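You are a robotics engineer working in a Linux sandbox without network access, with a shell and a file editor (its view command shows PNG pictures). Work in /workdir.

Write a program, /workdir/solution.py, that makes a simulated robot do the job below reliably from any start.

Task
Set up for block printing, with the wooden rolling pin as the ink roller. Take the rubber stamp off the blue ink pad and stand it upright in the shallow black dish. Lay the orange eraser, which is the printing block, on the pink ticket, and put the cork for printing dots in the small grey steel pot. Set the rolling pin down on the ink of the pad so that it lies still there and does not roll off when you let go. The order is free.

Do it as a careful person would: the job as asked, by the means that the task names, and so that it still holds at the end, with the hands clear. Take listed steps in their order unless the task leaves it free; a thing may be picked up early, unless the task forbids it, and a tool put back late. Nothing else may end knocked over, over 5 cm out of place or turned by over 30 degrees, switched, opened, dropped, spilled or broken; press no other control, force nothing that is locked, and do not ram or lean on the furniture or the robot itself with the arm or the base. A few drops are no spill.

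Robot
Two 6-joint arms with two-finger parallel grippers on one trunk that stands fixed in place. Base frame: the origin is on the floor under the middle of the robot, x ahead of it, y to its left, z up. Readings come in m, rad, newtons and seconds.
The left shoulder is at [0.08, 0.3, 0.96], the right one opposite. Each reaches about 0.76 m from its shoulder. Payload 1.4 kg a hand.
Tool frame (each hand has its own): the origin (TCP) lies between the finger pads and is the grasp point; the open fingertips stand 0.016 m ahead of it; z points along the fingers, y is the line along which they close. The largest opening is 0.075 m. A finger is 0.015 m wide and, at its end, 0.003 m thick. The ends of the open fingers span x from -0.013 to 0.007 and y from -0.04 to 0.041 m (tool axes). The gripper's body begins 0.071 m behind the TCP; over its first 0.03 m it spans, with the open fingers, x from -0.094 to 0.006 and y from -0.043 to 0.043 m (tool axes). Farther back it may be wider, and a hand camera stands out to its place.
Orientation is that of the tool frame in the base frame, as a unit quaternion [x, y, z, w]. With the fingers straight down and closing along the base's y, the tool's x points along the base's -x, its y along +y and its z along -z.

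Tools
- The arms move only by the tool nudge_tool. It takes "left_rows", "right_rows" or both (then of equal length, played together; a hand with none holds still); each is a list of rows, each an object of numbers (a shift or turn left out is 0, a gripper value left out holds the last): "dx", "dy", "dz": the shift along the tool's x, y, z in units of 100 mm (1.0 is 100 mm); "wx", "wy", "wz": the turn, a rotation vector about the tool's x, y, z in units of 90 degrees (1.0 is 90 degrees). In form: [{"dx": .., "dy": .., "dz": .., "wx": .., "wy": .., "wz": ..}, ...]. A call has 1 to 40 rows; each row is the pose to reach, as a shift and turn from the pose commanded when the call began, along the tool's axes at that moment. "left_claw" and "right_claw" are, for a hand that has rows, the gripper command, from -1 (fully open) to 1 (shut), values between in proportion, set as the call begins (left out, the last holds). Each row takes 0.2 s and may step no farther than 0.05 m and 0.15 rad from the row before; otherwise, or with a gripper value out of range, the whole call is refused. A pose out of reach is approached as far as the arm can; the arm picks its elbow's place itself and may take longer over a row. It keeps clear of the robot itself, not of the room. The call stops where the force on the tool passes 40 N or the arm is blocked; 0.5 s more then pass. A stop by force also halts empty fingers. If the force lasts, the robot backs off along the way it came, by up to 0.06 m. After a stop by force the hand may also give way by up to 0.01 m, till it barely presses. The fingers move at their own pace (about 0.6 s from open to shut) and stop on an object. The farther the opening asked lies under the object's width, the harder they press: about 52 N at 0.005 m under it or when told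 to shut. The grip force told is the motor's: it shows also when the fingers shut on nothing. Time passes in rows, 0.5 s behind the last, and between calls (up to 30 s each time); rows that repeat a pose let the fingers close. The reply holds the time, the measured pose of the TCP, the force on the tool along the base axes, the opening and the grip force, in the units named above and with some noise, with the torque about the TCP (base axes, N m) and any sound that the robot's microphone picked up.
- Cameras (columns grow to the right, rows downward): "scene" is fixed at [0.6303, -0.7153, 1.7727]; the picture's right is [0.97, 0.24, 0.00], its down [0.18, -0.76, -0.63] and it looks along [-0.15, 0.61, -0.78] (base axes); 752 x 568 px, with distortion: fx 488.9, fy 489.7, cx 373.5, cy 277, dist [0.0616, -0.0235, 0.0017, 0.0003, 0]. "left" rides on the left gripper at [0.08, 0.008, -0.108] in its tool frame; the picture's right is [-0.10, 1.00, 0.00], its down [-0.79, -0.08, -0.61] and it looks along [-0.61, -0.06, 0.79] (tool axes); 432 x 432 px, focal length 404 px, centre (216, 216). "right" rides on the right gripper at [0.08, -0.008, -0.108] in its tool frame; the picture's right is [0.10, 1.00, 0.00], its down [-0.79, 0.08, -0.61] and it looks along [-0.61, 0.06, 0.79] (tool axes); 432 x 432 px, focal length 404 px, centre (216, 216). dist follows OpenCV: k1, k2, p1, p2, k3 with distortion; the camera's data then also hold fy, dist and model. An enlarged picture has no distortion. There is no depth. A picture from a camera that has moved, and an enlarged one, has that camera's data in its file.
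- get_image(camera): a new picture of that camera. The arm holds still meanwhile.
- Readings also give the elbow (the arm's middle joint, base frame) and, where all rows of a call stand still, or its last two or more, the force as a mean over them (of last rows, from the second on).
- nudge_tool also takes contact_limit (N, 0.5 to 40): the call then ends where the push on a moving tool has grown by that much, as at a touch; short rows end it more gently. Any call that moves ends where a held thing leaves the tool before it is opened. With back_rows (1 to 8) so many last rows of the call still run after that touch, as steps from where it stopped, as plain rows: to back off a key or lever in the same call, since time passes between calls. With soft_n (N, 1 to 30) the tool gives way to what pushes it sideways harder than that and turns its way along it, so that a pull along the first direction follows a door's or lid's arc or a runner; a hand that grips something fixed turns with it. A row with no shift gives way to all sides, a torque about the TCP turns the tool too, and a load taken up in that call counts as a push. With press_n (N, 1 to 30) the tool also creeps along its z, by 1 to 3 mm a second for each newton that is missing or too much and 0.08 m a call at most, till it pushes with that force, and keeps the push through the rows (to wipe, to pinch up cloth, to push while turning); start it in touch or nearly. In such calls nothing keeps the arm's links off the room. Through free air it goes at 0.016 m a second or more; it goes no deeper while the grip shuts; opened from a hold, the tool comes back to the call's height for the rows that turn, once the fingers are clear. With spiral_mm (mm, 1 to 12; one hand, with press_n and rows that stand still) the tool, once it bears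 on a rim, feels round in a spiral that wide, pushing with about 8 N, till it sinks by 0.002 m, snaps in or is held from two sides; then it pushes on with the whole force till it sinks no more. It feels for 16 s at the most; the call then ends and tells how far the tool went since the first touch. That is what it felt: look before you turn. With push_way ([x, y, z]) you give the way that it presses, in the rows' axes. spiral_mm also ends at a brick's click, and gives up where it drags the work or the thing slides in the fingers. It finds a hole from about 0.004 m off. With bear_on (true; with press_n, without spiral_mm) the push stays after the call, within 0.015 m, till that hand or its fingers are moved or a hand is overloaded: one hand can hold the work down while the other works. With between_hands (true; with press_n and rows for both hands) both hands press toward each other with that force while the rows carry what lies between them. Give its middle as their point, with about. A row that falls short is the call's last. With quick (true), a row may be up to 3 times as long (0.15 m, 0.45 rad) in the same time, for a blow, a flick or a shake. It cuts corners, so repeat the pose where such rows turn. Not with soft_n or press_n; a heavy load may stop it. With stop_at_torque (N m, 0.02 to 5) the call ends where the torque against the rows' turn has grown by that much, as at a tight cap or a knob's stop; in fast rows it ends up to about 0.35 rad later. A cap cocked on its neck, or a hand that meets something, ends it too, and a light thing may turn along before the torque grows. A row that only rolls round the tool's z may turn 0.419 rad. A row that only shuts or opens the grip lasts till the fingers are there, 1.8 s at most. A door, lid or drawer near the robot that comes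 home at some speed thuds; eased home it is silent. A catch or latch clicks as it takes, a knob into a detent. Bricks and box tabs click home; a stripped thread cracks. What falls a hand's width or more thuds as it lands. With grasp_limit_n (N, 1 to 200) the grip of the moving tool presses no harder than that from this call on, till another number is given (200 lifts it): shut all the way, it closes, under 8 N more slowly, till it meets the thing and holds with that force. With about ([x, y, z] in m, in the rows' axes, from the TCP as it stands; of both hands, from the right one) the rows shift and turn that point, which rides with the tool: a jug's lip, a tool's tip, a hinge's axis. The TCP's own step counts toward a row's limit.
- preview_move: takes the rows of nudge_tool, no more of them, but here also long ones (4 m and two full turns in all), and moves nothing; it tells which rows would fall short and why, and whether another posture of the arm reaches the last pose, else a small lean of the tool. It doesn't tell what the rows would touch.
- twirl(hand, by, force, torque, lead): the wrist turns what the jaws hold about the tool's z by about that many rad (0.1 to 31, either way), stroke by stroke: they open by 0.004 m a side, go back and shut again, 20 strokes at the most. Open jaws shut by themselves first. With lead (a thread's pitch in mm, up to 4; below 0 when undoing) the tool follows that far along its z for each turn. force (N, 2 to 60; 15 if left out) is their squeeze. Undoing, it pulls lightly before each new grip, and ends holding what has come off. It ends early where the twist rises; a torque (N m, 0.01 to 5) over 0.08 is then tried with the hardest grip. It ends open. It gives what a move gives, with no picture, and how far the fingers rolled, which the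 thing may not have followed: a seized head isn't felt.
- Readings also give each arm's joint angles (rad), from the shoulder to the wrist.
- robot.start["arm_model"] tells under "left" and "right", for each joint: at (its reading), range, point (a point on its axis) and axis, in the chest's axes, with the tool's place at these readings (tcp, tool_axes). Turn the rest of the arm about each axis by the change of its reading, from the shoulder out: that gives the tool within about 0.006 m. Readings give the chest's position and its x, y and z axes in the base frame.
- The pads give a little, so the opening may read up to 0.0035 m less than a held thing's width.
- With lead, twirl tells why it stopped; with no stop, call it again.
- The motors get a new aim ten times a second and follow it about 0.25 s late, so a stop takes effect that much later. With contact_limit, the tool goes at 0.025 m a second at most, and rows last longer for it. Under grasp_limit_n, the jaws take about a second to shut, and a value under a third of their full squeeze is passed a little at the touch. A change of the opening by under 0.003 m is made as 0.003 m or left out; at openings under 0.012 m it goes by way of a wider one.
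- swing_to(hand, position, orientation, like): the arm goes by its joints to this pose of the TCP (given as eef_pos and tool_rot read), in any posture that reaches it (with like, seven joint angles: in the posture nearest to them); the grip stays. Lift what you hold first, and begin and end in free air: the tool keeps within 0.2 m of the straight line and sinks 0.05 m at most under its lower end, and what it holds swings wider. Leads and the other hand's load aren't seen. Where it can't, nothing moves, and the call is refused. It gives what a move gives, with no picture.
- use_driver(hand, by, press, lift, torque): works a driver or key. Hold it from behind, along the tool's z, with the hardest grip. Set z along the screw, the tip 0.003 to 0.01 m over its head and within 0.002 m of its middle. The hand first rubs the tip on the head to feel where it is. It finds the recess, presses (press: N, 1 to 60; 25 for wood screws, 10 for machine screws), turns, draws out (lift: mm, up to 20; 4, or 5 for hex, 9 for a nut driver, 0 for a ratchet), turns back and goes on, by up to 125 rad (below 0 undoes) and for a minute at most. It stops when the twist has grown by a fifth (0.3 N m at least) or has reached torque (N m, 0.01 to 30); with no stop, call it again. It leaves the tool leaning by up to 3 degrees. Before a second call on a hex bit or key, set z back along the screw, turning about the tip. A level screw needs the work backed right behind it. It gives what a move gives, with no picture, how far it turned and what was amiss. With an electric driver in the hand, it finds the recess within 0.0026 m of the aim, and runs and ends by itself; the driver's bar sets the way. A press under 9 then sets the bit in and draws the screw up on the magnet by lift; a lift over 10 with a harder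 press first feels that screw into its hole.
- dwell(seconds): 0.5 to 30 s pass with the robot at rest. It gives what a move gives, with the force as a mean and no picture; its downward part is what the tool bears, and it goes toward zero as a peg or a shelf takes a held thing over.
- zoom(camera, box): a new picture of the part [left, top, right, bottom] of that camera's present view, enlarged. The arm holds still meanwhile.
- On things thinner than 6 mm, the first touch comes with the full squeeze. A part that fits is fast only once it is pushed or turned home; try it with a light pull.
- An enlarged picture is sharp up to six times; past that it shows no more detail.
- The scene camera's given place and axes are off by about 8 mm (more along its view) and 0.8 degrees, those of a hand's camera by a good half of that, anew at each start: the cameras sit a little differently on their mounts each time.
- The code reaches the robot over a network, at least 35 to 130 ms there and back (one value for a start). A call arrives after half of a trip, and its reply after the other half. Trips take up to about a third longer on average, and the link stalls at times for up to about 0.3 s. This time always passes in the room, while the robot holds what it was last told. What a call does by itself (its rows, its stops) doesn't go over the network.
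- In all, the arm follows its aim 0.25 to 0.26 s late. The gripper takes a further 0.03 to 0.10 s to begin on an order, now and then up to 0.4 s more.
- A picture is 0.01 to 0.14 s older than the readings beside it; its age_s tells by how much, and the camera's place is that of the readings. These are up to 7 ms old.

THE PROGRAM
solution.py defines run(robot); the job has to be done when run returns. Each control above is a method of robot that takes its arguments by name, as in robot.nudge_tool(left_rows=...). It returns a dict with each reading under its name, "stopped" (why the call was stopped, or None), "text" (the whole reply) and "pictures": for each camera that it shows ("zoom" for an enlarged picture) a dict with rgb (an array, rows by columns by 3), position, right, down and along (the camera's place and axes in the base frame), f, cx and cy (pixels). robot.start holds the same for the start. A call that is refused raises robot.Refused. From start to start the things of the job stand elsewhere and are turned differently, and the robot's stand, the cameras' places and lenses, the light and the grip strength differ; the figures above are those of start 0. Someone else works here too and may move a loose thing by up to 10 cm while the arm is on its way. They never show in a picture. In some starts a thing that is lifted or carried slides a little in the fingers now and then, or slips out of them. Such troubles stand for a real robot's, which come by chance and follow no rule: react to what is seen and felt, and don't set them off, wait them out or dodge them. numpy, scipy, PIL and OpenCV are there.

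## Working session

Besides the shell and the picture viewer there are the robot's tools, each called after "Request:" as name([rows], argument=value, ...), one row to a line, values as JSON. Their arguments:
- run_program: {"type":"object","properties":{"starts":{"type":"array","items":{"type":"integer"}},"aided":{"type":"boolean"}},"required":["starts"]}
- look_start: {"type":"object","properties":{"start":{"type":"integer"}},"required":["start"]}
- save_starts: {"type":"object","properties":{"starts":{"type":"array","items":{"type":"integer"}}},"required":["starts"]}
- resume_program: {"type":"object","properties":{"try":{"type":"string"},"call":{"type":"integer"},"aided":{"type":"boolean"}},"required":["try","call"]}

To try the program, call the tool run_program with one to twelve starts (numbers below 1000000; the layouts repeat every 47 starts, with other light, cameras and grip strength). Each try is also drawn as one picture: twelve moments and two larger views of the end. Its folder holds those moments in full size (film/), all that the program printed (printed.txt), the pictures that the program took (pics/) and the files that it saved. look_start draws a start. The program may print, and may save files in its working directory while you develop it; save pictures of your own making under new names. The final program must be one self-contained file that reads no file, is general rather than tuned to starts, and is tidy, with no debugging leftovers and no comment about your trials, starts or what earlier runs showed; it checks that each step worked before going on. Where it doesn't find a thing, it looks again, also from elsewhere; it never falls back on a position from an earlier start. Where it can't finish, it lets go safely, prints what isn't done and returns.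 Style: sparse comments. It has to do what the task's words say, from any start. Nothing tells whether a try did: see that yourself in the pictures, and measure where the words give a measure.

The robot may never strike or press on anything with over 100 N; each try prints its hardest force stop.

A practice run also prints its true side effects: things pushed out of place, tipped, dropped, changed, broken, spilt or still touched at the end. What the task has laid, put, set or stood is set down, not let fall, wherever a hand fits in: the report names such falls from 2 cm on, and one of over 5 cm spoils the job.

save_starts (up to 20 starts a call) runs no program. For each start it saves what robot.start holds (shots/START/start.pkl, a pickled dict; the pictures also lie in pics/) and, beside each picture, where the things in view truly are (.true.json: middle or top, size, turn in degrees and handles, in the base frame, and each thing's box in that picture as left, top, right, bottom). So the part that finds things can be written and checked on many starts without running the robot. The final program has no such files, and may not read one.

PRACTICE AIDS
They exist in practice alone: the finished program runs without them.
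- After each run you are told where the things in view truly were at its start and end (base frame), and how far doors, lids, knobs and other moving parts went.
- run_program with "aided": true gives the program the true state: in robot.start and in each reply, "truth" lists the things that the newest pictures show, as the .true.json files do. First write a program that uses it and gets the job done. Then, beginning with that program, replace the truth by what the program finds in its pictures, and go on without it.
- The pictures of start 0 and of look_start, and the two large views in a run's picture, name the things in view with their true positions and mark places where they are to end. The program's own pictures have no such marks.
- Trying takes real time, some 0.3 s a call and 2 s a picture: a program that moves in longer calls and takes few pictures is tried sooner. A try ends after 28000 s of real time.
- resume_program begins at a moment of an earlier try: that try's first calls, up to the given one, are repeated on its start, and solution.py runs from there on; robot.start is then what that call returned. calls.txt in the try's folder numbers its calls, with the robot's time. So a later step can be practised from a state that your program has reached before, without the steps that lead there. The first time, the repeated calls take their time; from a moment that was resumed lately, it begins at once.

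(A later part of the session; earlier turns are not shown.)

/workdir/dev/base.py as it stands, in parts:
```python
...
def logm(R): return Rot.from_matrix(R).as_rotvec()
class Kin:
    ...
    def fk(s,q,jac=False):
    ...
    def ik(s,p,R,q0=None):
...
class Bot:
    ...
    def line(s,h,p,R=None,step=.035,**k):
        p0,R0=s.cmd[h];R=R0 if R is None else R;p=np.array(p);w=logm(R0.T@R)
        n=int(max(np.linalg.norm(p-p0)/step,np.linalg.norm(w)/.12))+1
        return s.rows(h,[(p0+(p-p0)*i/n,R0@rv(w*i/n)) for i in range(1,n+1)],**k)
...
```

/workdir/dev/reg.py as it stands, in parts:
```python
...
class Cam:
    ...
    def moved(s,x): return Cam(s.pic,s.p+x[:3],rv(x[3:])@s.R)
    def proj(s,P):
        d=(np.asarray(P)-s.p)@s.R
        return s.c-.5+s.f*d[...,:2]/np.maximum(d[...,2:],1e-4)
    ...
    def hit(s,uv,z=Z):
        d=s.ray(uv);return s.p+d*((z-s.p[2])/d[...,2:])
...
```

View /workdir/dev/s.png

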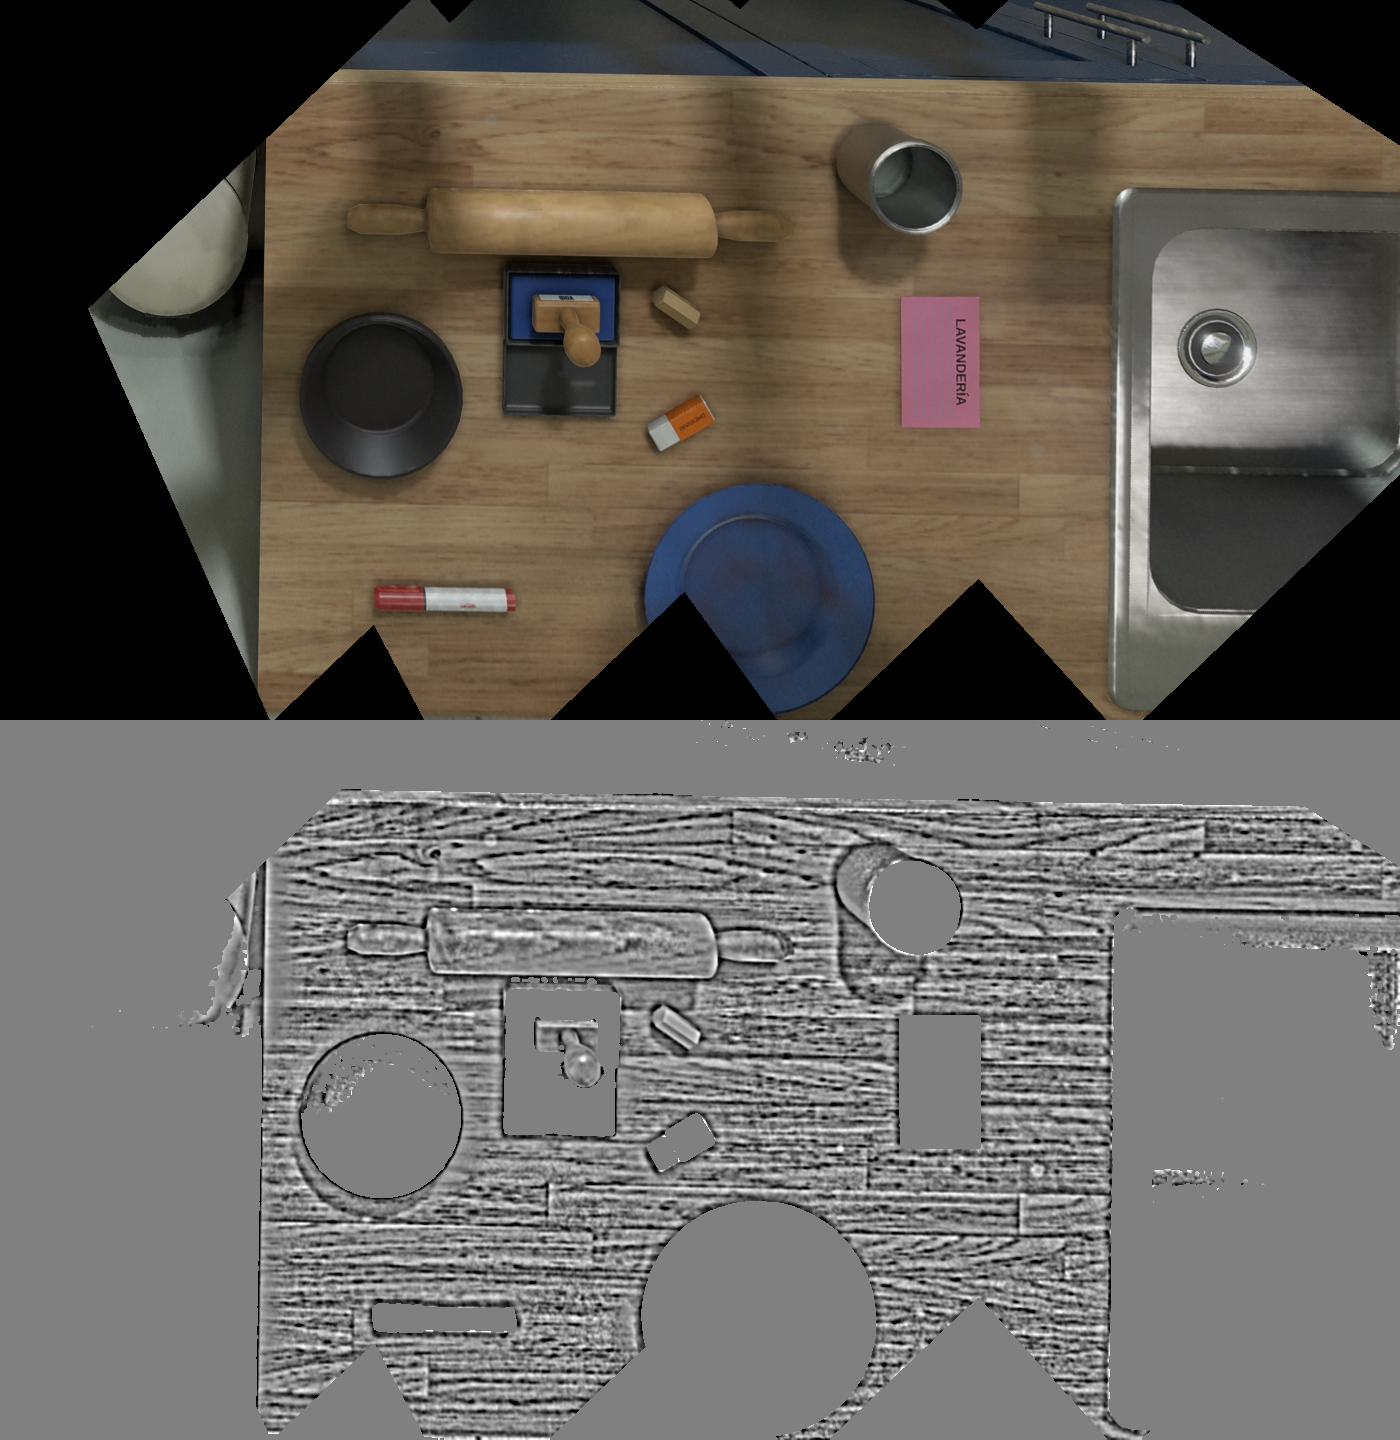

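```bash
cd /workdir; python3 dev/reg.py runs/008_start3 > /tmp/r3.txt & python3 dev/reg.py runs/008_start12 > /tmp/r12.txt; wait; grep -c fail /tmp/r3.txt /tmp/r12.txt
cat > dev/ba.py <<'E'
from reg import *
np.set_printoptions(linewidth=200,suppress=True,precision=2)
def load(run):
    L=pickle.load(open(run+'/log.pkl','rb'));st=L[0][2]
    V=[v for v in pickle.load(open(run+'/reg.pkl','rb')) if len(v[6])>150]
    K={h:Kin(st['arm_model'][h],np.array(st['chest position'])) for h in('left','right')}
    sc=Cam([e[2]['pictures']['zoom'] for e in L if e[0]=='zoom'][0])
    return L,V,K,sc
def grav(K,q):
    p,R,J,P=K.fk(q,True)
    ms=[(1,(P[1]+P[2])/2,1.0),(2,(P[2]+P[3])/2,.9),(3,P[4],.45),(4,P[5],.4),(5,p+R@[-.04,0,-.09],.65)]
    return np.array([sum(np.cross(c-P[j],[0,0,-9.81*m])@J[3:,j] for k,c,m in ms if k>=j) for j in range(6)])
def solve(run,sag=True,show=True):
    L,V,K,sc=load(run);rng=np.random.default_rng(0);DD=[]
    for h,pic,q,pt,Rt,x,M in V:
        M=M[rng.choice(len(M),60,replace=False)];c=Cam(pic);p,R,J,_=K[h].fk(q,True)
        J[:3]+=np.cross(J[3:].T,c.p-p).T
        DD.append((h,c,J,grav(K[h],q),Rt,M[:,:2],sc.proj(np.c_[M[:,2:4],np.full(len(M),Z)]),pt,q))
    def pose(x,d):
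        h,c,J,g,Rt=d[:5];a=x[6+18*(h=='right'):][:18]
        dq=a[:6]+a[12:18]*g*sag
        return J@dq+np.r_[Rt@a[6:9],Rt@a[9:12]]
    sig=np.r_[[.012]*3,[.014]*3,np.tile(np.r_[[.03]*6,[.004]*3,[.008]*3,[.02]*6],2)]
    def f(x):
        s=sc.moved(x[:6]);o=[]
        for i,d in enumerate(DD):
            e=x[42+6*i:48+6*i]
            o.append(((d[1].moved(pose(x,d)+e).hit(d[5])-s.hit(d[6]))[:,:2]*[1/.0003,1/.0008]).ravel())
            o.append(np.r_[e[:3]/.002,e[3:]/.005])
        return np.r_[np.concatenate(o),x[:42]/sig]
    x=np.zeros(42+6*len(DD))
    for it in range(4):
        r=f(x);Jm=np.array([(f(x+1e-6*e)-r)/1e-6 for e in np.eye(len(x))]).T
        x-=np.linalg.solve(Jm.T@Jm,Jm.T@r)
    print(run,'scene',x[:3]*1e3,np.degrees(x[3:6]),'rms',np.sqrt(np.mean(f(x)**2)))
    for k in(0,1):
        a=x[6+18*k:][:18];print(' dq',np.degrees(a[:6]),'mount',a[6:9]*1e3,np.degrees(a[9:12]),'sag deg/Nm',np.degrees(a[12:]))
    E=[]
    for i,d in enumerate(DD):
        e=x[42+6*i:48+6*i];t=pose(x,d)+e
        dt=t[:3]+np.cross(t[3:],d[7]-d[1].p);et=e[:3]+np.cross(e[3:],d[7]-d[1].p)
        E.append(np.r_[et*1e3,np.degrees(e[3:])])
        if show:print(d[0][0],'g',d[3][1:],'dtcp',dt*1e3,np.degrees(t[3:]),'res',et*1e3,np.degrees(e[3:]),'resq',np.degrees(np.linalg.lstsq(d[2]*np.c_[[1,1,1,.3,.3,.3]],e*[1,1,1,.3,.3,.3],rcond=.03)[0]))
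    print(' res std',np.std(E,0),'max',np.abs(E).max(0))
    return x
if __name__=='__main__':
    for s in(26,3,12): solve(f'runs/008_start{s}',False,False);solve(f'runs/008_start{s}',True,s==3)
E
python3 dev/ba.py
```

```text
/tmp/r3.txt:0
/tmp/r12.txt:0
runs/008_start26 scene [ 25.31  10.8  -32.01] [-0.3   0.21  1.18] rms 0.7841726922121784
 dq [-0.29  0.67 -0.32 -1.57  0.03  2.01] mount [-1.32  1.75 -1.94] [ 0.08 -0.36 -0.18] sag deg/Nm [0. 0. 0. 0. 0. 0.]
 dq [ 1.21 -0.47  0.74 -2.74  2.16  0.21] mount [-3.43  3.63 -1.76] [-0.27  0.1  -0.08] sag deg/Nm [0. 0. 0. 0. 0. 0.]
 res std [1.13 2.23 1.37 0.2  0.11 0.17] max [2.89 5.02 2.82 0.4  0.29 0.37]
runs/008_start26 scene [ 24.75  11.07 -32.3 ] [-0.3   0.21  1.12] rms 0.7834727638841904
 dq [-0.25  0.75 -0.29 -1.65  0.01  2.  ] mount [-1.38  1.78 -1.92] [ 0.07 -0.39 -0.18] sag deg/Nm [ 0.   -0.01 -0.    0.07 -0.25  0.02]
 dq [ 1.23 -1.02 -0.32 -2.71  2.21  0.27] mount [-3.55  3.51 -1.43] [-0.31  0.1  -0.07] sag deg/Nm [ 0.    0.06  0.2   0.   -0.11  0.06]
 res std [1.14 2.23 1.29 0.18 0.11 0.18] max [3.06 4.95 3.01 0.38 0.26 0.4 ]
runs/008_start3 scene [-22.62  10.43 -12.61] [ 0.18  0.13 -0.09] rms 0.805862680878009
 dq [0.94 0.17 0.64 0.37 0.62 1.12] mount [-4.54 -2.15 10.04] [ 0.16  0.51 -0.04] sag deg/Nm [0. 0. 0. 0. 0. 0.]
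 dq [-0.6   0.13  0.57  2.25 -0.16 -3.85] mount [ 0.92  2.76 -4.33] [ 0.1  -0.64 -0.35] sag deg/Nm [0. 0. 0. 0. 0. 0.]
 res std [1.12 2.38 1.14 0.23 0.11 0.18] max [2.78 5.47 2.38 0.43 0.36 0.47]
runs/008_start3 scene [-23.4   10.32 -12.76] [ 0.18  0.13 -0.13] rms 0.8053406227025011
 dq [0.97 0.26 0.65 0.22 0.61 1.12] mount [-4.57 -2.11 10.06] [ 0.15  0.5  -0.05] sag deg/Nm [ 0.   -0.01 -0.    0.16 -0.21 -0.11]
 dq [-0.6  -0.2   0.22  2.02 -0.13 -3.81] mount [ 0.83  2.74 -4.  ] [ 0.09 -0.61 -0.34] sag deg/Nm [0.   0.03 0.07 0.29 0.04 0.01]
l g [8.77 5.46 1.02 0.13 0.01] dtcp [ -3.8   -9.79 -15.39] [0.86 1.23 1.05] res [0.81 1.52 1.49] [ 0.03 -0.07  0.49] resq [-0.1   0.15 -0.55  0.25  0.24  0.32]
l g [ 4.92  6.25  1.42 -0.03  0.02] dtcp [  1.71 -12.92 -15.68] [0.19 1.03 0.48] res [ 0.3  -4.03  1.38] [-0.06 -0.28 -0.16] resq [ 0.7   0.14 -0.22 -0.19  0.42  0.32]
l g [9.91 5.53 1.15 0.11 0.02] dtcp [ -2.01 -16.34 -14.96] [0.27 1.51 0.68] res [-1.65 -2.42  1.24] [-0.11 -0.1   0.13] resq [ 0.33 -0.61  0.81 -0.43  0.19  0.44]
l g [11.1   5.77  1.07 -0.38  0.02] dtcp [  1.35  -5.46 -14.1 ] [0.86 0.08 0.11] res [ 0.14 -0.17 -0.36] [ 0.33 -0.   -0.37] resq [-0.   -0.41  0.96 -0.82 -0.05 -0.66]
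l g [ 9.42  5.89  1.06 -0.36  0.02] dtcp [  3.    -7.01 -13.49] [0.88 0.54 0.33] res [ 0.8  -1.17 -0.52] [ 0.38  0.14 -0.19] resq [ 0.06  0.4  -0.45  0.2   0.06 -0.3 ]
l g [ 8.67  4.96  0.89 -0.05  0.01] dtcp [ -1.29  -8.03 -14.46] [1.24 1.08 0.76] res [ 1.01  2.27 -0.29] [ 0.18 -0.09  0.29] resq [-0.24 -0.15  0.36 -0.18  0.2  -0.04]
l g [ 5.78  5.41  0.72 -0.43  0.02] dtcp [  5.21  -4.87 -13.61] [0.8  0.24 0.69] res [ 1.22 -1.44 -1.38] [0.08 0.02 0.26] resq [ 0.05  0.6  -0.33  0.07  0.16  0.38]
l g [ 8.77  5.09  0.9  -0.18  0.01] dtcp [  2.14 -10.82 -12.15] [-0.12  1.4   0.48] res [-2.51 -3.4   1.24] [-0.42  0.15  0.01] resq [ 0.38 -0.07 -0.41  0.72 -0.22  0.58]
l g [ 5.8   5.22  0.47  0.38 -0.02] dtcp [  3.82 -14.26 -10.94] [-0.53  1.85 -0.14] res [ 0.5  -3.85  1.09] [-0.3  -0.22  0.08] resq [ 0.6  -0.3   0.26 -0.71 -0.17  0.92]
l g [ 7.79  5.19  0.77  0.43 -0.02] dtcp [  4.11 -14.42  -9.86] [-0.73  1.97 -0.3 ] res [-1.8  -1.72  0.77] [-0.31 -0.16  0.08] resq [ 0.16 -0.86  1.28 -0.94 -0.2   0.52]
l g [ 7.63  5.06  0.86  0.16 -0.01] dtcp [  2.09  -7.42 -14.1 ] [0.36 1.64 0.07] res [-0.35  1.55 -0.93] [ 0.   -0.    0.02] resq [-0.2  -0.43  0.84 -0.37 -0.07 -0.16]
l g [ 5.15  5.1   0.8   0.23 -0.01] dtcp [  2.89  -9.21 -13.48] [ 0.26  1.64 -0.11] res [-0.07 -1.17 -0.22] [ 0.   -0.13 -0.11] resq [ 0.25 -0.03  0.1  -0.24  0.1   0.11]
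l g [ 6.92  5.    0.91  0.01 -0.01] dtcp [  4.11  -6.79 -13.84] [-0.08  1.32  0.38] res [-0.8  -1.28 -0.92] [-0.18 -0.05  0.26] resq [ 0.23 -0.43  0.89 -0.56  0.09  0.5 ]
l g [ 7.53  5.42  0.68  0.39 -0.01] dtcp [  0.81 -12.   -12.49] [ 0.28  1.79 -0.14] res [ 0.29 -0.44  0.66] [ 0.02 -0.17  0.03] resq [ 0.07 -0.02 -0.13 -0.07  0.1   0.1 ]
l g [ 9.97  5.43  0.76  0.39 -0.02] dtcp [  0.24  -9.22 -12.76] [0.74 1.83 0.05] res [1.78 3.8  0.4 ] [ 0.22 -0.05  0.22] resq [-0.47  0.07 -0.37  0.61  0.11 -0.41]
l g [ 7.68  5.11  0.99  0.   -0.01] dtcp [  3.64  -3.5  -16.16] [0.35 1.08 0.14] res [ 0.17  1.2  -2.18] [0.11 0.04 0.04] resq [-0.14 -0.43  1.12 -0.6   0.   -0.11]
l g [ 6.13  5.35  0.77 -0.19 -0.01] dtcp [  5.57  -1.34 -14.09] [0.35 0.63 0.08] res [ 0.97 -1.   -1.93] [0.08 0.11 0.05] resq [-0.01  0.32  0.05 -0.22 -0.02  0.05]
l g [ 5.57  6.15  1.37  0.03 -0.02] dtcp [  4.87  -6.72 -14.45] [ 0.04  1.17 -0.26] res [-0.51 -1.67 -1.08] [ 0.16 -0.13 -0.19] resq [ 0.32  0.07  0.17 -0.27  0.24 -0.06]
l g [ 7.22  5.42  0.83 -0.21 -0.01] dtcp [  4.72  -0.18 -13.13] [0.1  0.59 0.12] res [ 0.64 -0.47 -0.93] [-0.07  0.18  0.13] resq [-0.06  0.25 -0.16  0.05 -0.13  0.14]
r g [4.52 6.35 1.55 0.04 0.02] dtcp [-11.33  -1.51 -11.4 ] [-2.85  2.25  2.11] res [-0.57  3.01  0.33] [ 0.23 -0.19 -0.09] resq [ 0.62 -0.24  0.28 -0.33  0.48  0.58]
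r g [ 7.85  6.12  1.3  -0.28  0.02] dtcp [-6.28 -5.86 -7.99] [-5.16  3.3   2.18] res [0.53 0.85 0.35] [-0.1  -0.14  0.18] resq [ 0.04  0.05  0.02 -0.32 -0.   -0.29]
r g [ 5.9   6.12  1.31 -0.27  0.02] dtcp [-2.77 -9.3  -9.26] [-6.04  1.61  2.05] res [ 2.8  -1.19 -1.44] [-0.37 -0.2  -0.02] resq [-0.44  0.14  0.42 -0.86 -0.08 -0.74]
r g [ 7.29  5.16  0.94 -0.12  0.01] dtcp [-7.35 -9.75 -3.25] [-2.88  2.08  3.36] res [ 1.35 -1.02  0.01] [ 0.05 -0.08 -0.01] resq [-0.26  0.04 -0.01 -0.16 -0.12 -0.22]
r g [10.05  5.56  0.94 -0.41  0.02] dtcp [-4.02 -8.93 -5.29] [-5.72  2.77  2.16] res [ 0.82 -1.36 -0.71] [-0.36 -0.06 -0.06] resq [-0.14 -0.16  0.58 -0.43  0.19 -0.33]
r g [5.8  5.1  0.54 0.05 0.  ] dtcp [-10.77  -0.61   1.61] [-0.17  1.7   3.27] res [1.19 2.66 0.55] [ 0.24 -0.08 -0.22] resq [ 0.38  0.23 -0.38 -0.01 -0.1   0.64]
r g [ 8.86  5.01  0.57 -0.45  0.02] dtcp [-6.99 -5.43 -0.31] [-4.23  3.98  2.4 ] res [-0.45  0.72  0.52] [-0.16  0.2  -0.2 ] resq [ 0.11  0.72 -1.32  1.18  0.07  0.45]
r g [ 5.74  5.54  0.89 -0.23  0.01] dtcp [-13.09   2.44  -2.33] [-1.9   3.68  3.07] res [-0.82  5.57 -0.42] [ 0.33  0.04 -0.07] resq [ 0.91  0.16 -0.24  0.5   0.15  1.12]
r g [ 6.74  5.23  0.72  0.09 -0.01] dtcp [-9.94 -5.45  0.57] [-2.02  1.42  2.81] res [0.28 1.03 0.59] [ 0.04 -0.04 -0.33] resq [ 0.17  0.03 -0.16  0.02  0.14  0.48]
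r g [ 7.08  5.17  0.54  0.16 -0.01] dtcp [-9.6  -2.96  3.19] [-1.06  1.31  3.24] res [0.24 2.57 2.1 ] [ 0.35 -0.04  0.07] resq [ 0.26  0.16 -0.59  0.29 -0.29  0.28]
r g [10.09  5.29  0.8   0.36 -0.02] dtcp [ -4.95 -14.26  -1.6 ] [-1.85 -0.47  1.72] res [-0.1  -4.3   0.53] [-0.24 -0.08 -0.33] resq [-0.43 -0.68  0.89 -0.06  0.19 -0.24]
r g [ 6.33  5.63  1.07  0.25 -0.02] dtcp [ -4.58 -12.06  -3.34] [-2.61 -0.58  1.86] res [ 1.69 -2.74  0.55] [-0.04 -0.38 -0.2 ] resq [-0.46 -0.13  0.03 -0.06  0.   -0.36]
r g [ 3.38  5.92  1.22  0.1  -0.02] dtcp [-8.69 -5.08 -6.11] [-3.62  0.75  2.28] res [ 0.8   2.96 -0.92] [-0.13  0.    0.05] resq [ 0.68  0.4  -0.08 -0.33  0.49  0.42]
r g [ 4.46  5.95  1.13  0.35 -0.02] dtcp [-6.18 -6.21 -5.29] [-2.14 -0.51  1.14] res [ 0.46  0.99 -0.58] [ 0.08 -0.2   0.01] resq [ 0.19 -0.04  0.32 -0.67  0.07  0.26]
r g [ 3.98  6.12  1.31  0.25 -0.02] dtcp [-6.56 -6.99 -6.52] [-2.83  0.16  0.91] res [1.51 0.1  0.08] [ 0.06 -0.02 -0.28] resq [ 0.05  0.15 -0.04 -0.33  0.22  0.33]
r g [ 9.05  5.39  1.28  0.07 -0.02] dtcp [ -5.53 -13.89  -8.68] [-4.39  0.1   2.05] res [-0.77 -3.2  -1.55] [-0.34 -0.07 -0.05] resq [-0.19 -0.98  1.79 -0.63  0.14 -0.32]
r g [ 7.78  5.05  1.07 -0.01 -0.01] dtcp [-9.79 -7.49 -5.9 ] [-3.94  1.63  2.74] res [-2.17  1.6  -1.28] [-0.07  0.11  0.12] resq [ 0.36 -0.39  0.84 -0.3   0.14  0.2 ]
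r g [10.25  5.28  0.77  0.25 -0.01] dtcp [ -6.64 -10.29  -0.98] [-2.24  0.7   2.83] res [-0.7  -0.51  2.2 ] [-0.   -0.02  0.01] resq [-0.03 -0.   -0.53  0.54 -0.01 -0.04]
r g [ 3.77  5.84  1.16  0.15 -0.01] dtcp [-10.42   0.37  -4.95] [-2.41  1.94  2.47] res [0.15 4.93 0.54] [ 0.4  -0.02  0.13] resq [ 0.95 -0.02  0.08 -0.33  0.18  0.93]
r g [ 8.22  5.91  1.3  -0.04 -0.02] dtcp [ -6.78 -10.73 -10.22] [-4.98  1.12  2.18] res [-0.77 -0.37 -1.38] [-0.18 -0.12  0.07] resq [ 0.06 -0.3   0.7  -0.41  0.15 -0.15]
 res std [1.1  2.38 1.08 0.22 0.12 0.18] max [2.8  5.57 2.2  0.42 0.38 0.49]
runs/008_start12 scene [ 30.5  -25.53  -5.89] [-0.64 -0.15 -0.54] rms 0.7448999777018498
 dq [ 1.16  0.07  0.33 -3.88 -0.08 -1.93] mount [ 1.98 -0.74  0.83] [ 0.28 -0.29  0.16] sag deg/Nm [0. 0. 0. 0. 0. 0.]
 dq [-0.84  0.09  0.32 -1.41  0.17 -0.12] mount [-0.34  5.21  6.84] [-0.05 -0.15 -0.15] sag deg/Nm [0. 0. 0. 0. 0. 0.]
 res std [0.99 1.99 1.2  0.24 0.09 0.16] max [2.38 5.1  2.52 0.57 0.29 0.39]
runs/008_start12 scene [ 30.78 -25.83  -5.93] [-0.64 -0.15 -0.58] rms 0.7444158929434269
 dq [ 1.19  0.07  0.32 -3.94 -0.09 -1.94] mount [ 1.95 -0.71  0.81] [ 0.27 -0.33  0.16] sag deg/Nm [ 0.    0.    0.    0.05 -0.36 -0.02]
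 dq [-0.84 -0.19  0.37 -1.61  0.2  -0.09] mount [-0.4   5.21  7.04] [-0.07 -0.13 -0.15] sag deg/Nm [0.   0.03 0.   0.24 0.02 0.01]
 res std [0.98 1.98 1.18 0.22 0.09 0.16] max [2.36 5.11 2.87 0.51 0.23 0.44]
```

```bash
cd /workdir; cat > dev/fr.py <<'E'
from ba import *
import matplotlib
E
cat > dev/fr.py <<'E'
from ba import *
for s in(3,12,26):
  L,V,K,sc=load(f'runs/008_start{s}')
  for h in K:
    prev=None;A=[];fe=[];last={}
    for e in L:
        if e[0]=='nudge_tool' and h+'_rows' in e[1]:
            r=e[2];q=np.array(r[h+'_joint angles']);p,R=K[h].fk(q)
            fe.append(np.r_[(p-r[h+'_eef_pos'])*1e3,np.degrees(logm(R@Rot.from_quat(r[h+'_tool_rot']).as_matrix().T))])
            qc,_=K[h].ik(*e[3][h],q)
            if prev is not None:A.append(np.r_[(q-qc)[K[h].J],(qc-prev)[K[h].J],grav(K[h],q)])
            prev=qc
    A=np.array(A);o=''
    for j in range(6):
        m=abs(A[:,6+j])>.06;X=np.c_[np.ones(m.sum()),np.sign(A[m,6+j]),A[m,12+j]-A[m,12+j].mean()]
        c=np.linalg.lstsq(X,np.degrees(A[m,j]),rcond=None)[0];o+=f'|{c[0]:.2f} {c[1]:.2f} {c[2]:.2f} ~{np.std(X@c-np.degrees(A[m,j])):.2f}'
    print(s,h[0],o,'\n     fk',np.abs(fe).max(0))
E
python3 dev/fr.py
cat > dev/ba2.py <<'E'
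from ba import *
def solve2(run):
    L,V,K,sc=load(run);rng=np.random.default_rng(0);DD=[]
    sg={}
    for h in K:
        prev=None
        for e in L:
            if e[0]=='nudge_tool' and h+'_rows' in e[1]:
                q=np.array(e[2][h+'_joint angles'])
                if prev is not None: s=np.clip(s+(q-prev)/.008,-1,1)
                else: s=q*0
                prev=q
            if e[0]=='get_image' and e[1]['camera']==h: sg[tuple(e[2]['pictures'][h]['position'])]=s[K[h].J]
    for h,pic,q,pt,Rt,x,M in V:
        M=M[rng.choice(len(M),60,replace=False)];c=Cam(pic);p,R,J,_=K[h].fk(q,True)
        J[:3]+=np.cross(J[3:].T,c.p-p).T
        DD.append((h,c,J,grav(K[h],q),Rt,M[:,:2],sc.proj(np.c_[M[:,2:4],np.full(len(M),Z)]),pt,q,sg[tuple(pic['position'])]))
    def pose(x,d):
        h,c,J,g,Rt=d[:5];a=x[6+24*(h=='right'):][:24]
        dq=a[:6]+a[12:18]*g+a[18:24]*d[9]
        return J@dq+np.r_[Rt@a[6:9],Rt@a[9:12]]
    sig=np.r_[[.02]*3,[.014]*3,np.tile(np.r_[[.03]*6,[.004]*3,[.008]*3,[.005]*6,[.01]*6],2)];N=54
    def f(x):
        s=sc.moved(x[:6]);o=[]
        for i,d in enumerate(DD):
            e=x[N+6*i:N+6+6*i]
            o.append(((d[1].moved(pose(x,d)+e).hit(d[5])-s.hit(d[6]))[:,:2]*[1/.0003,1/.0008]).ravel())
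            o.append(np.r_[e[:3]/.001,e[3:]/.002])
        return np.r_[np.concatenate(o),x[:N]/sig]
    x=np.zeros(N+6*len(DD))
    for it in range(4):
        r=f(x);Jm=np.array([(f(x+1e-6*e)-r)/1e-6 for e in np.eye(len(x))]).T
        x-=np.linalg.solve(Jm.T@Jm,Jm.T@r)
    print(run,'scene',x[:3]*1e3,np.degrees(x[3:6]),'rms',np.sqrt(np.mean(f(x)**2)))
    for k in(0,1):
        a=x[6+24*k:][:24];print(' dq',np.degrees(a[:6]),'mount',a[6:9]*1e3,np.degrees(a[9:12]),'\n   sag',np.degrees(a[12:18]),'lash',np.degrees(a[18:]))
    E=[]
    for i,d in enumerate(DD):
        e=x[N+6*i:N+6+6*i];et=e[:3]+np.cross(e[3:],d[7]-d[1].p);E.append(np.r_[et*1e3,np.degrees(e[3:])])
    print(' res std',np.std(E,0),'max',np.abs(E).max(0))
    return x,DD
if __name__=='__main__':
    pickle.dump({s:solve2(f'runs/008_start{s}') for s in(26,3,12)},open('dev/ba2.pkl','wb'))
E
python3 dev/ba2.py
```

```text
3 l |0.05 -0.18 0.00 ~0.31|0.12 -0.63 0.00 ~0.34|-0.29 -0.67 0.19 ~0.61|-0.05 -0.51 0.35 ~0.42|0.07 -0.40 0.16 ~0.18|0.05 -0.23 3.80 ~0.30 
     fk [0.74 0.5  0.68 0.13 0.11 0.08]
3 r |-0.05 -0.14 0.00 ~0.39|-0.22 -0.34 -0.06 ~0.57|0.21 -0.42 -0.31 ~0.88|-0.11 -0.47 0.30 ~0.56|0.01 -0.44 0.21 ~0.27|0.05 -0.27 6.10 ~0.26 
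     fk [0.6  0.64 0.6  0.13 0.13 0.11]
12 l |-0.14 -0.15 0.00 ~0.16|-0.25 -0.56 -0.04 ~0.31|0.14 -0.39 0.33 ~0.55|-0.23 -0.19 0.23 ~0.46|-0.13 -0.39 0.28 ~0.17|-0.18 -0.24 -1.91 ~0.20 
     fk [0.55 0.79 1.36 0.12 0.16 0.17]
12 r |-0.01 -0.13 0.00 ~0.20|-0.09 -0.39 0.01 ~0.22|0.03 -0.29 -0.29 ~0.29|-0.10 -0.54 -0.25 ~0.16|-0.05 -0.32 0.23 ~0.16|0.06 -0.32 6.97 ~0.16 
     fk [0.59 0.71 0.77 0.14 0.21 0.18]
26 l |0.10 -0.17 0.00 ~0.15|-0.24 -0.71 0.05 ~0.26|0.19 -0.58 0.35 ~0.44|-0.18 -0.31 -0.02 ~0.29|0.02 -0.42 0.35 ~0.12|0.05 -0.26 4.06 ~0.15 
     fk [0.49 0.73 0.89 0.08 0.15 0.16]
26 r |-0.14 -0.16 0.00 ~0.16|-0.16 -0.56 -0.01 ~0.24|0.04 -0.66 0.37 ~0.43|0.09 -0.39 0.30 ~0.32|-0.13 -0.31 0.21 ~0.13|0.03 -0.31 5.76 ~0.15 
     fk [0.56 0.63 0.84 0.12 0.16 0.12]
runs/008_start26 scene [ 21.27   4.91 -19.95] [-0.29  0.26  1.23] rms 0.8064789272564749
 dq [-0.41  0.56 -0.95 -1.31 -0.07  2.05] mount [ 1.01  2.55 -4.88] [ 0.03 -0.4  -0.17] 
   sag [ 0.    0.03  0.03  0.08 -0.22  0.  ] lash [-0.1  -0.06 -0.    0.01 -0.02 -0.1 ]
 dq [ 1.06 -0.55 -0.73 -2.54  2.05  0.25] mount [-0.62  3.38 -5.43] [-0.22  0.12 -0.07] 
   sag [ 0.    0.05  0.17  0.06  0.09 -0.04] lash [-0.07 -0.07 -0.07  0.    0.04 -0.17]
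 res std [0.59 0.94 0.85 0.15 0.08 0.12] max [1.57 1.99 1.75 0.35 0.24 0.25]
runs/008_start3 scene [-23.83  -3.49   2.57] [ 0.22  0.14 -0.17] rms 0.8320693265375108
 dq [ 0.89  0.01 -0.28  0.8   0.52  1.13] mount [-2.41 -1.39  7.39] [ 0.12  0.49 -0.09] 
   sag [ 0.    0.05  0.05 -0.   -0.22 -0.04] lash [-0.1  -0.09  0.04  0.07 -0.04 -0.16]
 dq [-0.87 -0.1  -0.72  2.38 -0.3  -3.86] mount [ 3.61  2.17 -7.88] [ 0.19 -0.62 -0.33] 
   sag [ 0.    0.04  0.17  0.16  0.1  -0.05] lash [-0.06 -0.04 -0.04  0.04  0.04 -0.12]
 res std [0.58 1.   0.75 0.18 0.08 0.13] max [1.48 1.98 1.41 0.41 0.28 0.43]
runs/008_start12 scene [ 33.59 -19.43   2.34] [-0.69 -0.14 -0.69] rms 0.7669730963846243
 dq [ 1.15  0.04 -0.3  -3.59 -0.22 -1.93] mount [ 3.84 -0.03 -1.33] [ 0.21 -0.33  0.14] 
   sag [ 0.    0.05 -0.01  0.1  -0.28 -0.02] lash [-0.08 -0.05  0.09  0.06  0.01 -0.14]
 dq [-1.12 -0.19 -0.27 -1.38  0.06 -0.15] mount [1.88 5.03 4.03] [ 0.   -0.12 -0.12] 
   sag [ 0.    0.04  0.06  0.21  0.12 -0.04] lash [-0.11 -0.05 -0.04  0.01  0.03 -0.11]
 res std [0.47 0.74 0.75 0.18 0.06 0.1 ] max [1.05 1.58 1.7  0.38 0.22 0.24]
```

```bash
cd /workdir; cat > dev/shape.py <<'E'
from ba2 import *
run='runs/008_start26'
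L,V,K,sc=load(run);x,DD=pickle.load(open('dev/ba2.pkl','rb'))[26]
T={t['name']+('_top' if 'top' in t else ''):t for t in L[0][2]['truth']}
def pose(x,d):
    h,c,J,g,Rt=d[:5];a=x[6+24*(h=='right'):][:24]
    return J@(a[:6]+a[12:18]*g+a[18:24]*d[9])+np.r_[Rt@a[6:9],Rt@a[9:12]]
cams=[d[1].moved(pose(x,d)+x[54+6*i:60+6*i]) for i,d in enumerate(DD)]
zs=[Cam(e[2]['pictures']['zoom']).moved(x[:6]) for e in L if e[0]=='zoom']
def view(c,P,e1,e2,w,h,s,g=.01):
    A,B=np.meshgrid(np.arange(-w,w,1/s),np.arange(h[1],h[0],-1/s))
    uv=c.proj(P+A[...,None]*e1+B[...,None]*e2).astype('f4')
    im=cv2.remap(c.rgb[...,::-1],uv[...,0],uv[...,1],cv2.INTER_CUBIC);im=(255*(im/255.)**.7).astype('u1');o=im.copy()
    for a in np.arange(-np.floor(w/g)*g,w,g): cv2.line(o,(int((a+w)*s),0),(int((a+w)*s),3000),(0,0,255) if abs(a)<1e-6 else (0,200,0),1)
    for b in np.arange(np.ceil(h[0]/g)*g,h[1],g): cv2.line(o,(0,int((h[1]-b)*s)),(3000,int((h[1]-b)*s)),(0,0,255) if abs(b)<1e-6 else (0,200,0),1)
    return cv2.addWeighted(im,.6,o,.4,0)
def best(P,key,n=1):
    ok=[c for c in cams if (c.proj(P)>60).all() and c.proj(P)[0]<370 and (c.proj(P)[1]<170 or 130<c.proj(P)[0]<290 and c.proj(P)[1]<300)]
    return sorted(ok,key=key)[:n]
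ims=[];up=np.array([0,0,1.])
for n,z0 in(('rubber stamp',.924),('small steel pot',.91),('dark dish',.91)):
    P=np.r_[T[n]['centre'][:2],z0]
    for c in best(P+[0,0,.03],lambda c:np.linalg.norm(c.p-P)+2*(c.p[2]-z0)/np.linalg.norm(c.p-P),2 if z0>.92 else 1):
        e=np.cross(up,c.p-P);e/=np.linalg.norm(e);ims.append(view(c,P,e,up,.05 if n!='dark dish' else .085,(-.025,.095),4000))
r1=np.hstack(ims)
ex,ey=np.eye(3)[:2]
r2=np.hstack([view(zs[1],np.array(T['rolling pin']['centre']),ey,np.cross(ey,zs[1].p-T['rolling pin']['centre'])/np.linalg.norm(np.cross(ey,zs[1].p-T['rolling pin']['centre'])),.23,(-.05,.05),4000)])
r3=np.hstack([view(zs[1],np.array(T['ink pad_top']['top']),ex,ey,.12,(-.065,.065),3000),view(zs[2],np.array(T['laundry ticket']['centre']),ex,ey,.09,(-.065,.065),3000),view(zs[0],np.r_[T['dark dish']['centre'][:2],.917],ex,ey,.1,(-.065,.065),3000)])
W=max(r.shape[1] for r in(r1,r2,r3))
cv2.imwrite('dev/s.png',np.vstack([cv2.copyMakeBorder(r,0,0,0,W-r.shape[1],0) for r in(r1,r2,r3)]))
E
python3 dev/shape.py
```

```text
(no output)
```

View /workdir/dev/s.png

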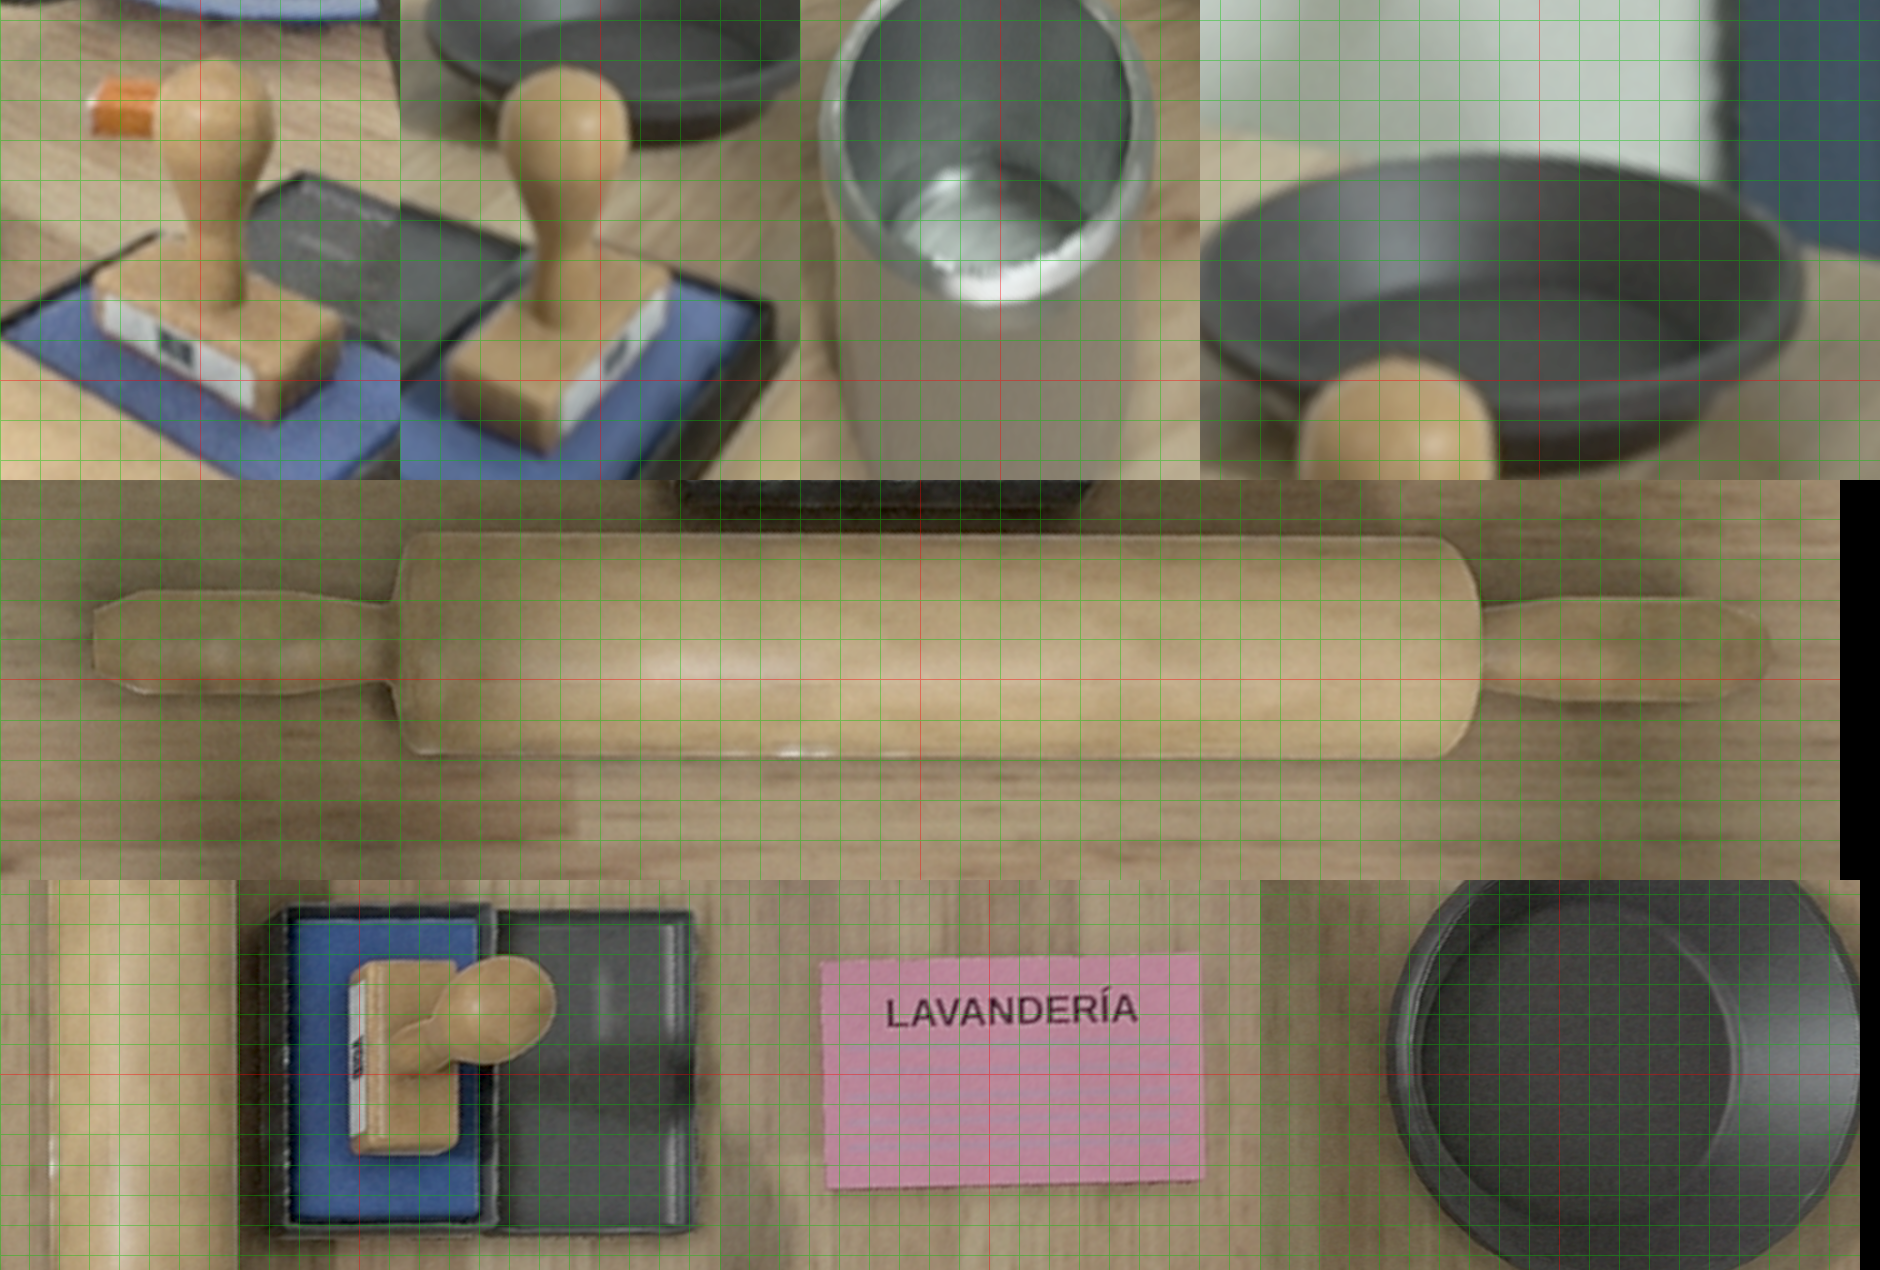

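```bash
cd /workdir; cat > dev/fing.py <<'E'
from ba2 import *
ims=[]
for s,(x,DD) in pickle.load(open('dev/ba2.pkl','rb')).items():
  for k,h in enumerate(('left','right')):
    ds=[d for d in DD if d[0]==h];a=x[6+24*k:][:24]
    im=np.mean([d[1].rgb for d in ds],0);c=ds[0][1];Rt=ds[0][4];pt=ds[0][7]
    c=c.moved(np.r_[Rt@a[6:9],Rt@a[9:12]])
    im=cv2.resize((255*(im[120:,:,::-1]/255)**.6).astype('u1'),None,fx=1.5,fy=1.5)
    for sg in(-1,1):
        P=np.array([[-47,37.5,-28],[-7,37.5,16],[7,37.5,16],[17,37.5,-60],[7,37.5,16],[7,40.5,16],[9,44.5,0],[12,49.5,-20],[14.5,56,-40]])*[1,sg,1]*1e-3
        uv=(c.proj(P@Rt.T+pt)-[0,120]+.5)*1.5-.5
        cv2.polylines(im,[(uv*16).astype(int)],False,(0,255,0),1,cv2.LINE_AA,4)
    ims.append(im)
cv2.imwrite('dev/s.png',np.vstack([np.hstack(ims[0::2]),np.hstack(ims[1::2])]))
E
python3 dev/fing.py
```

```text
(no output)
```

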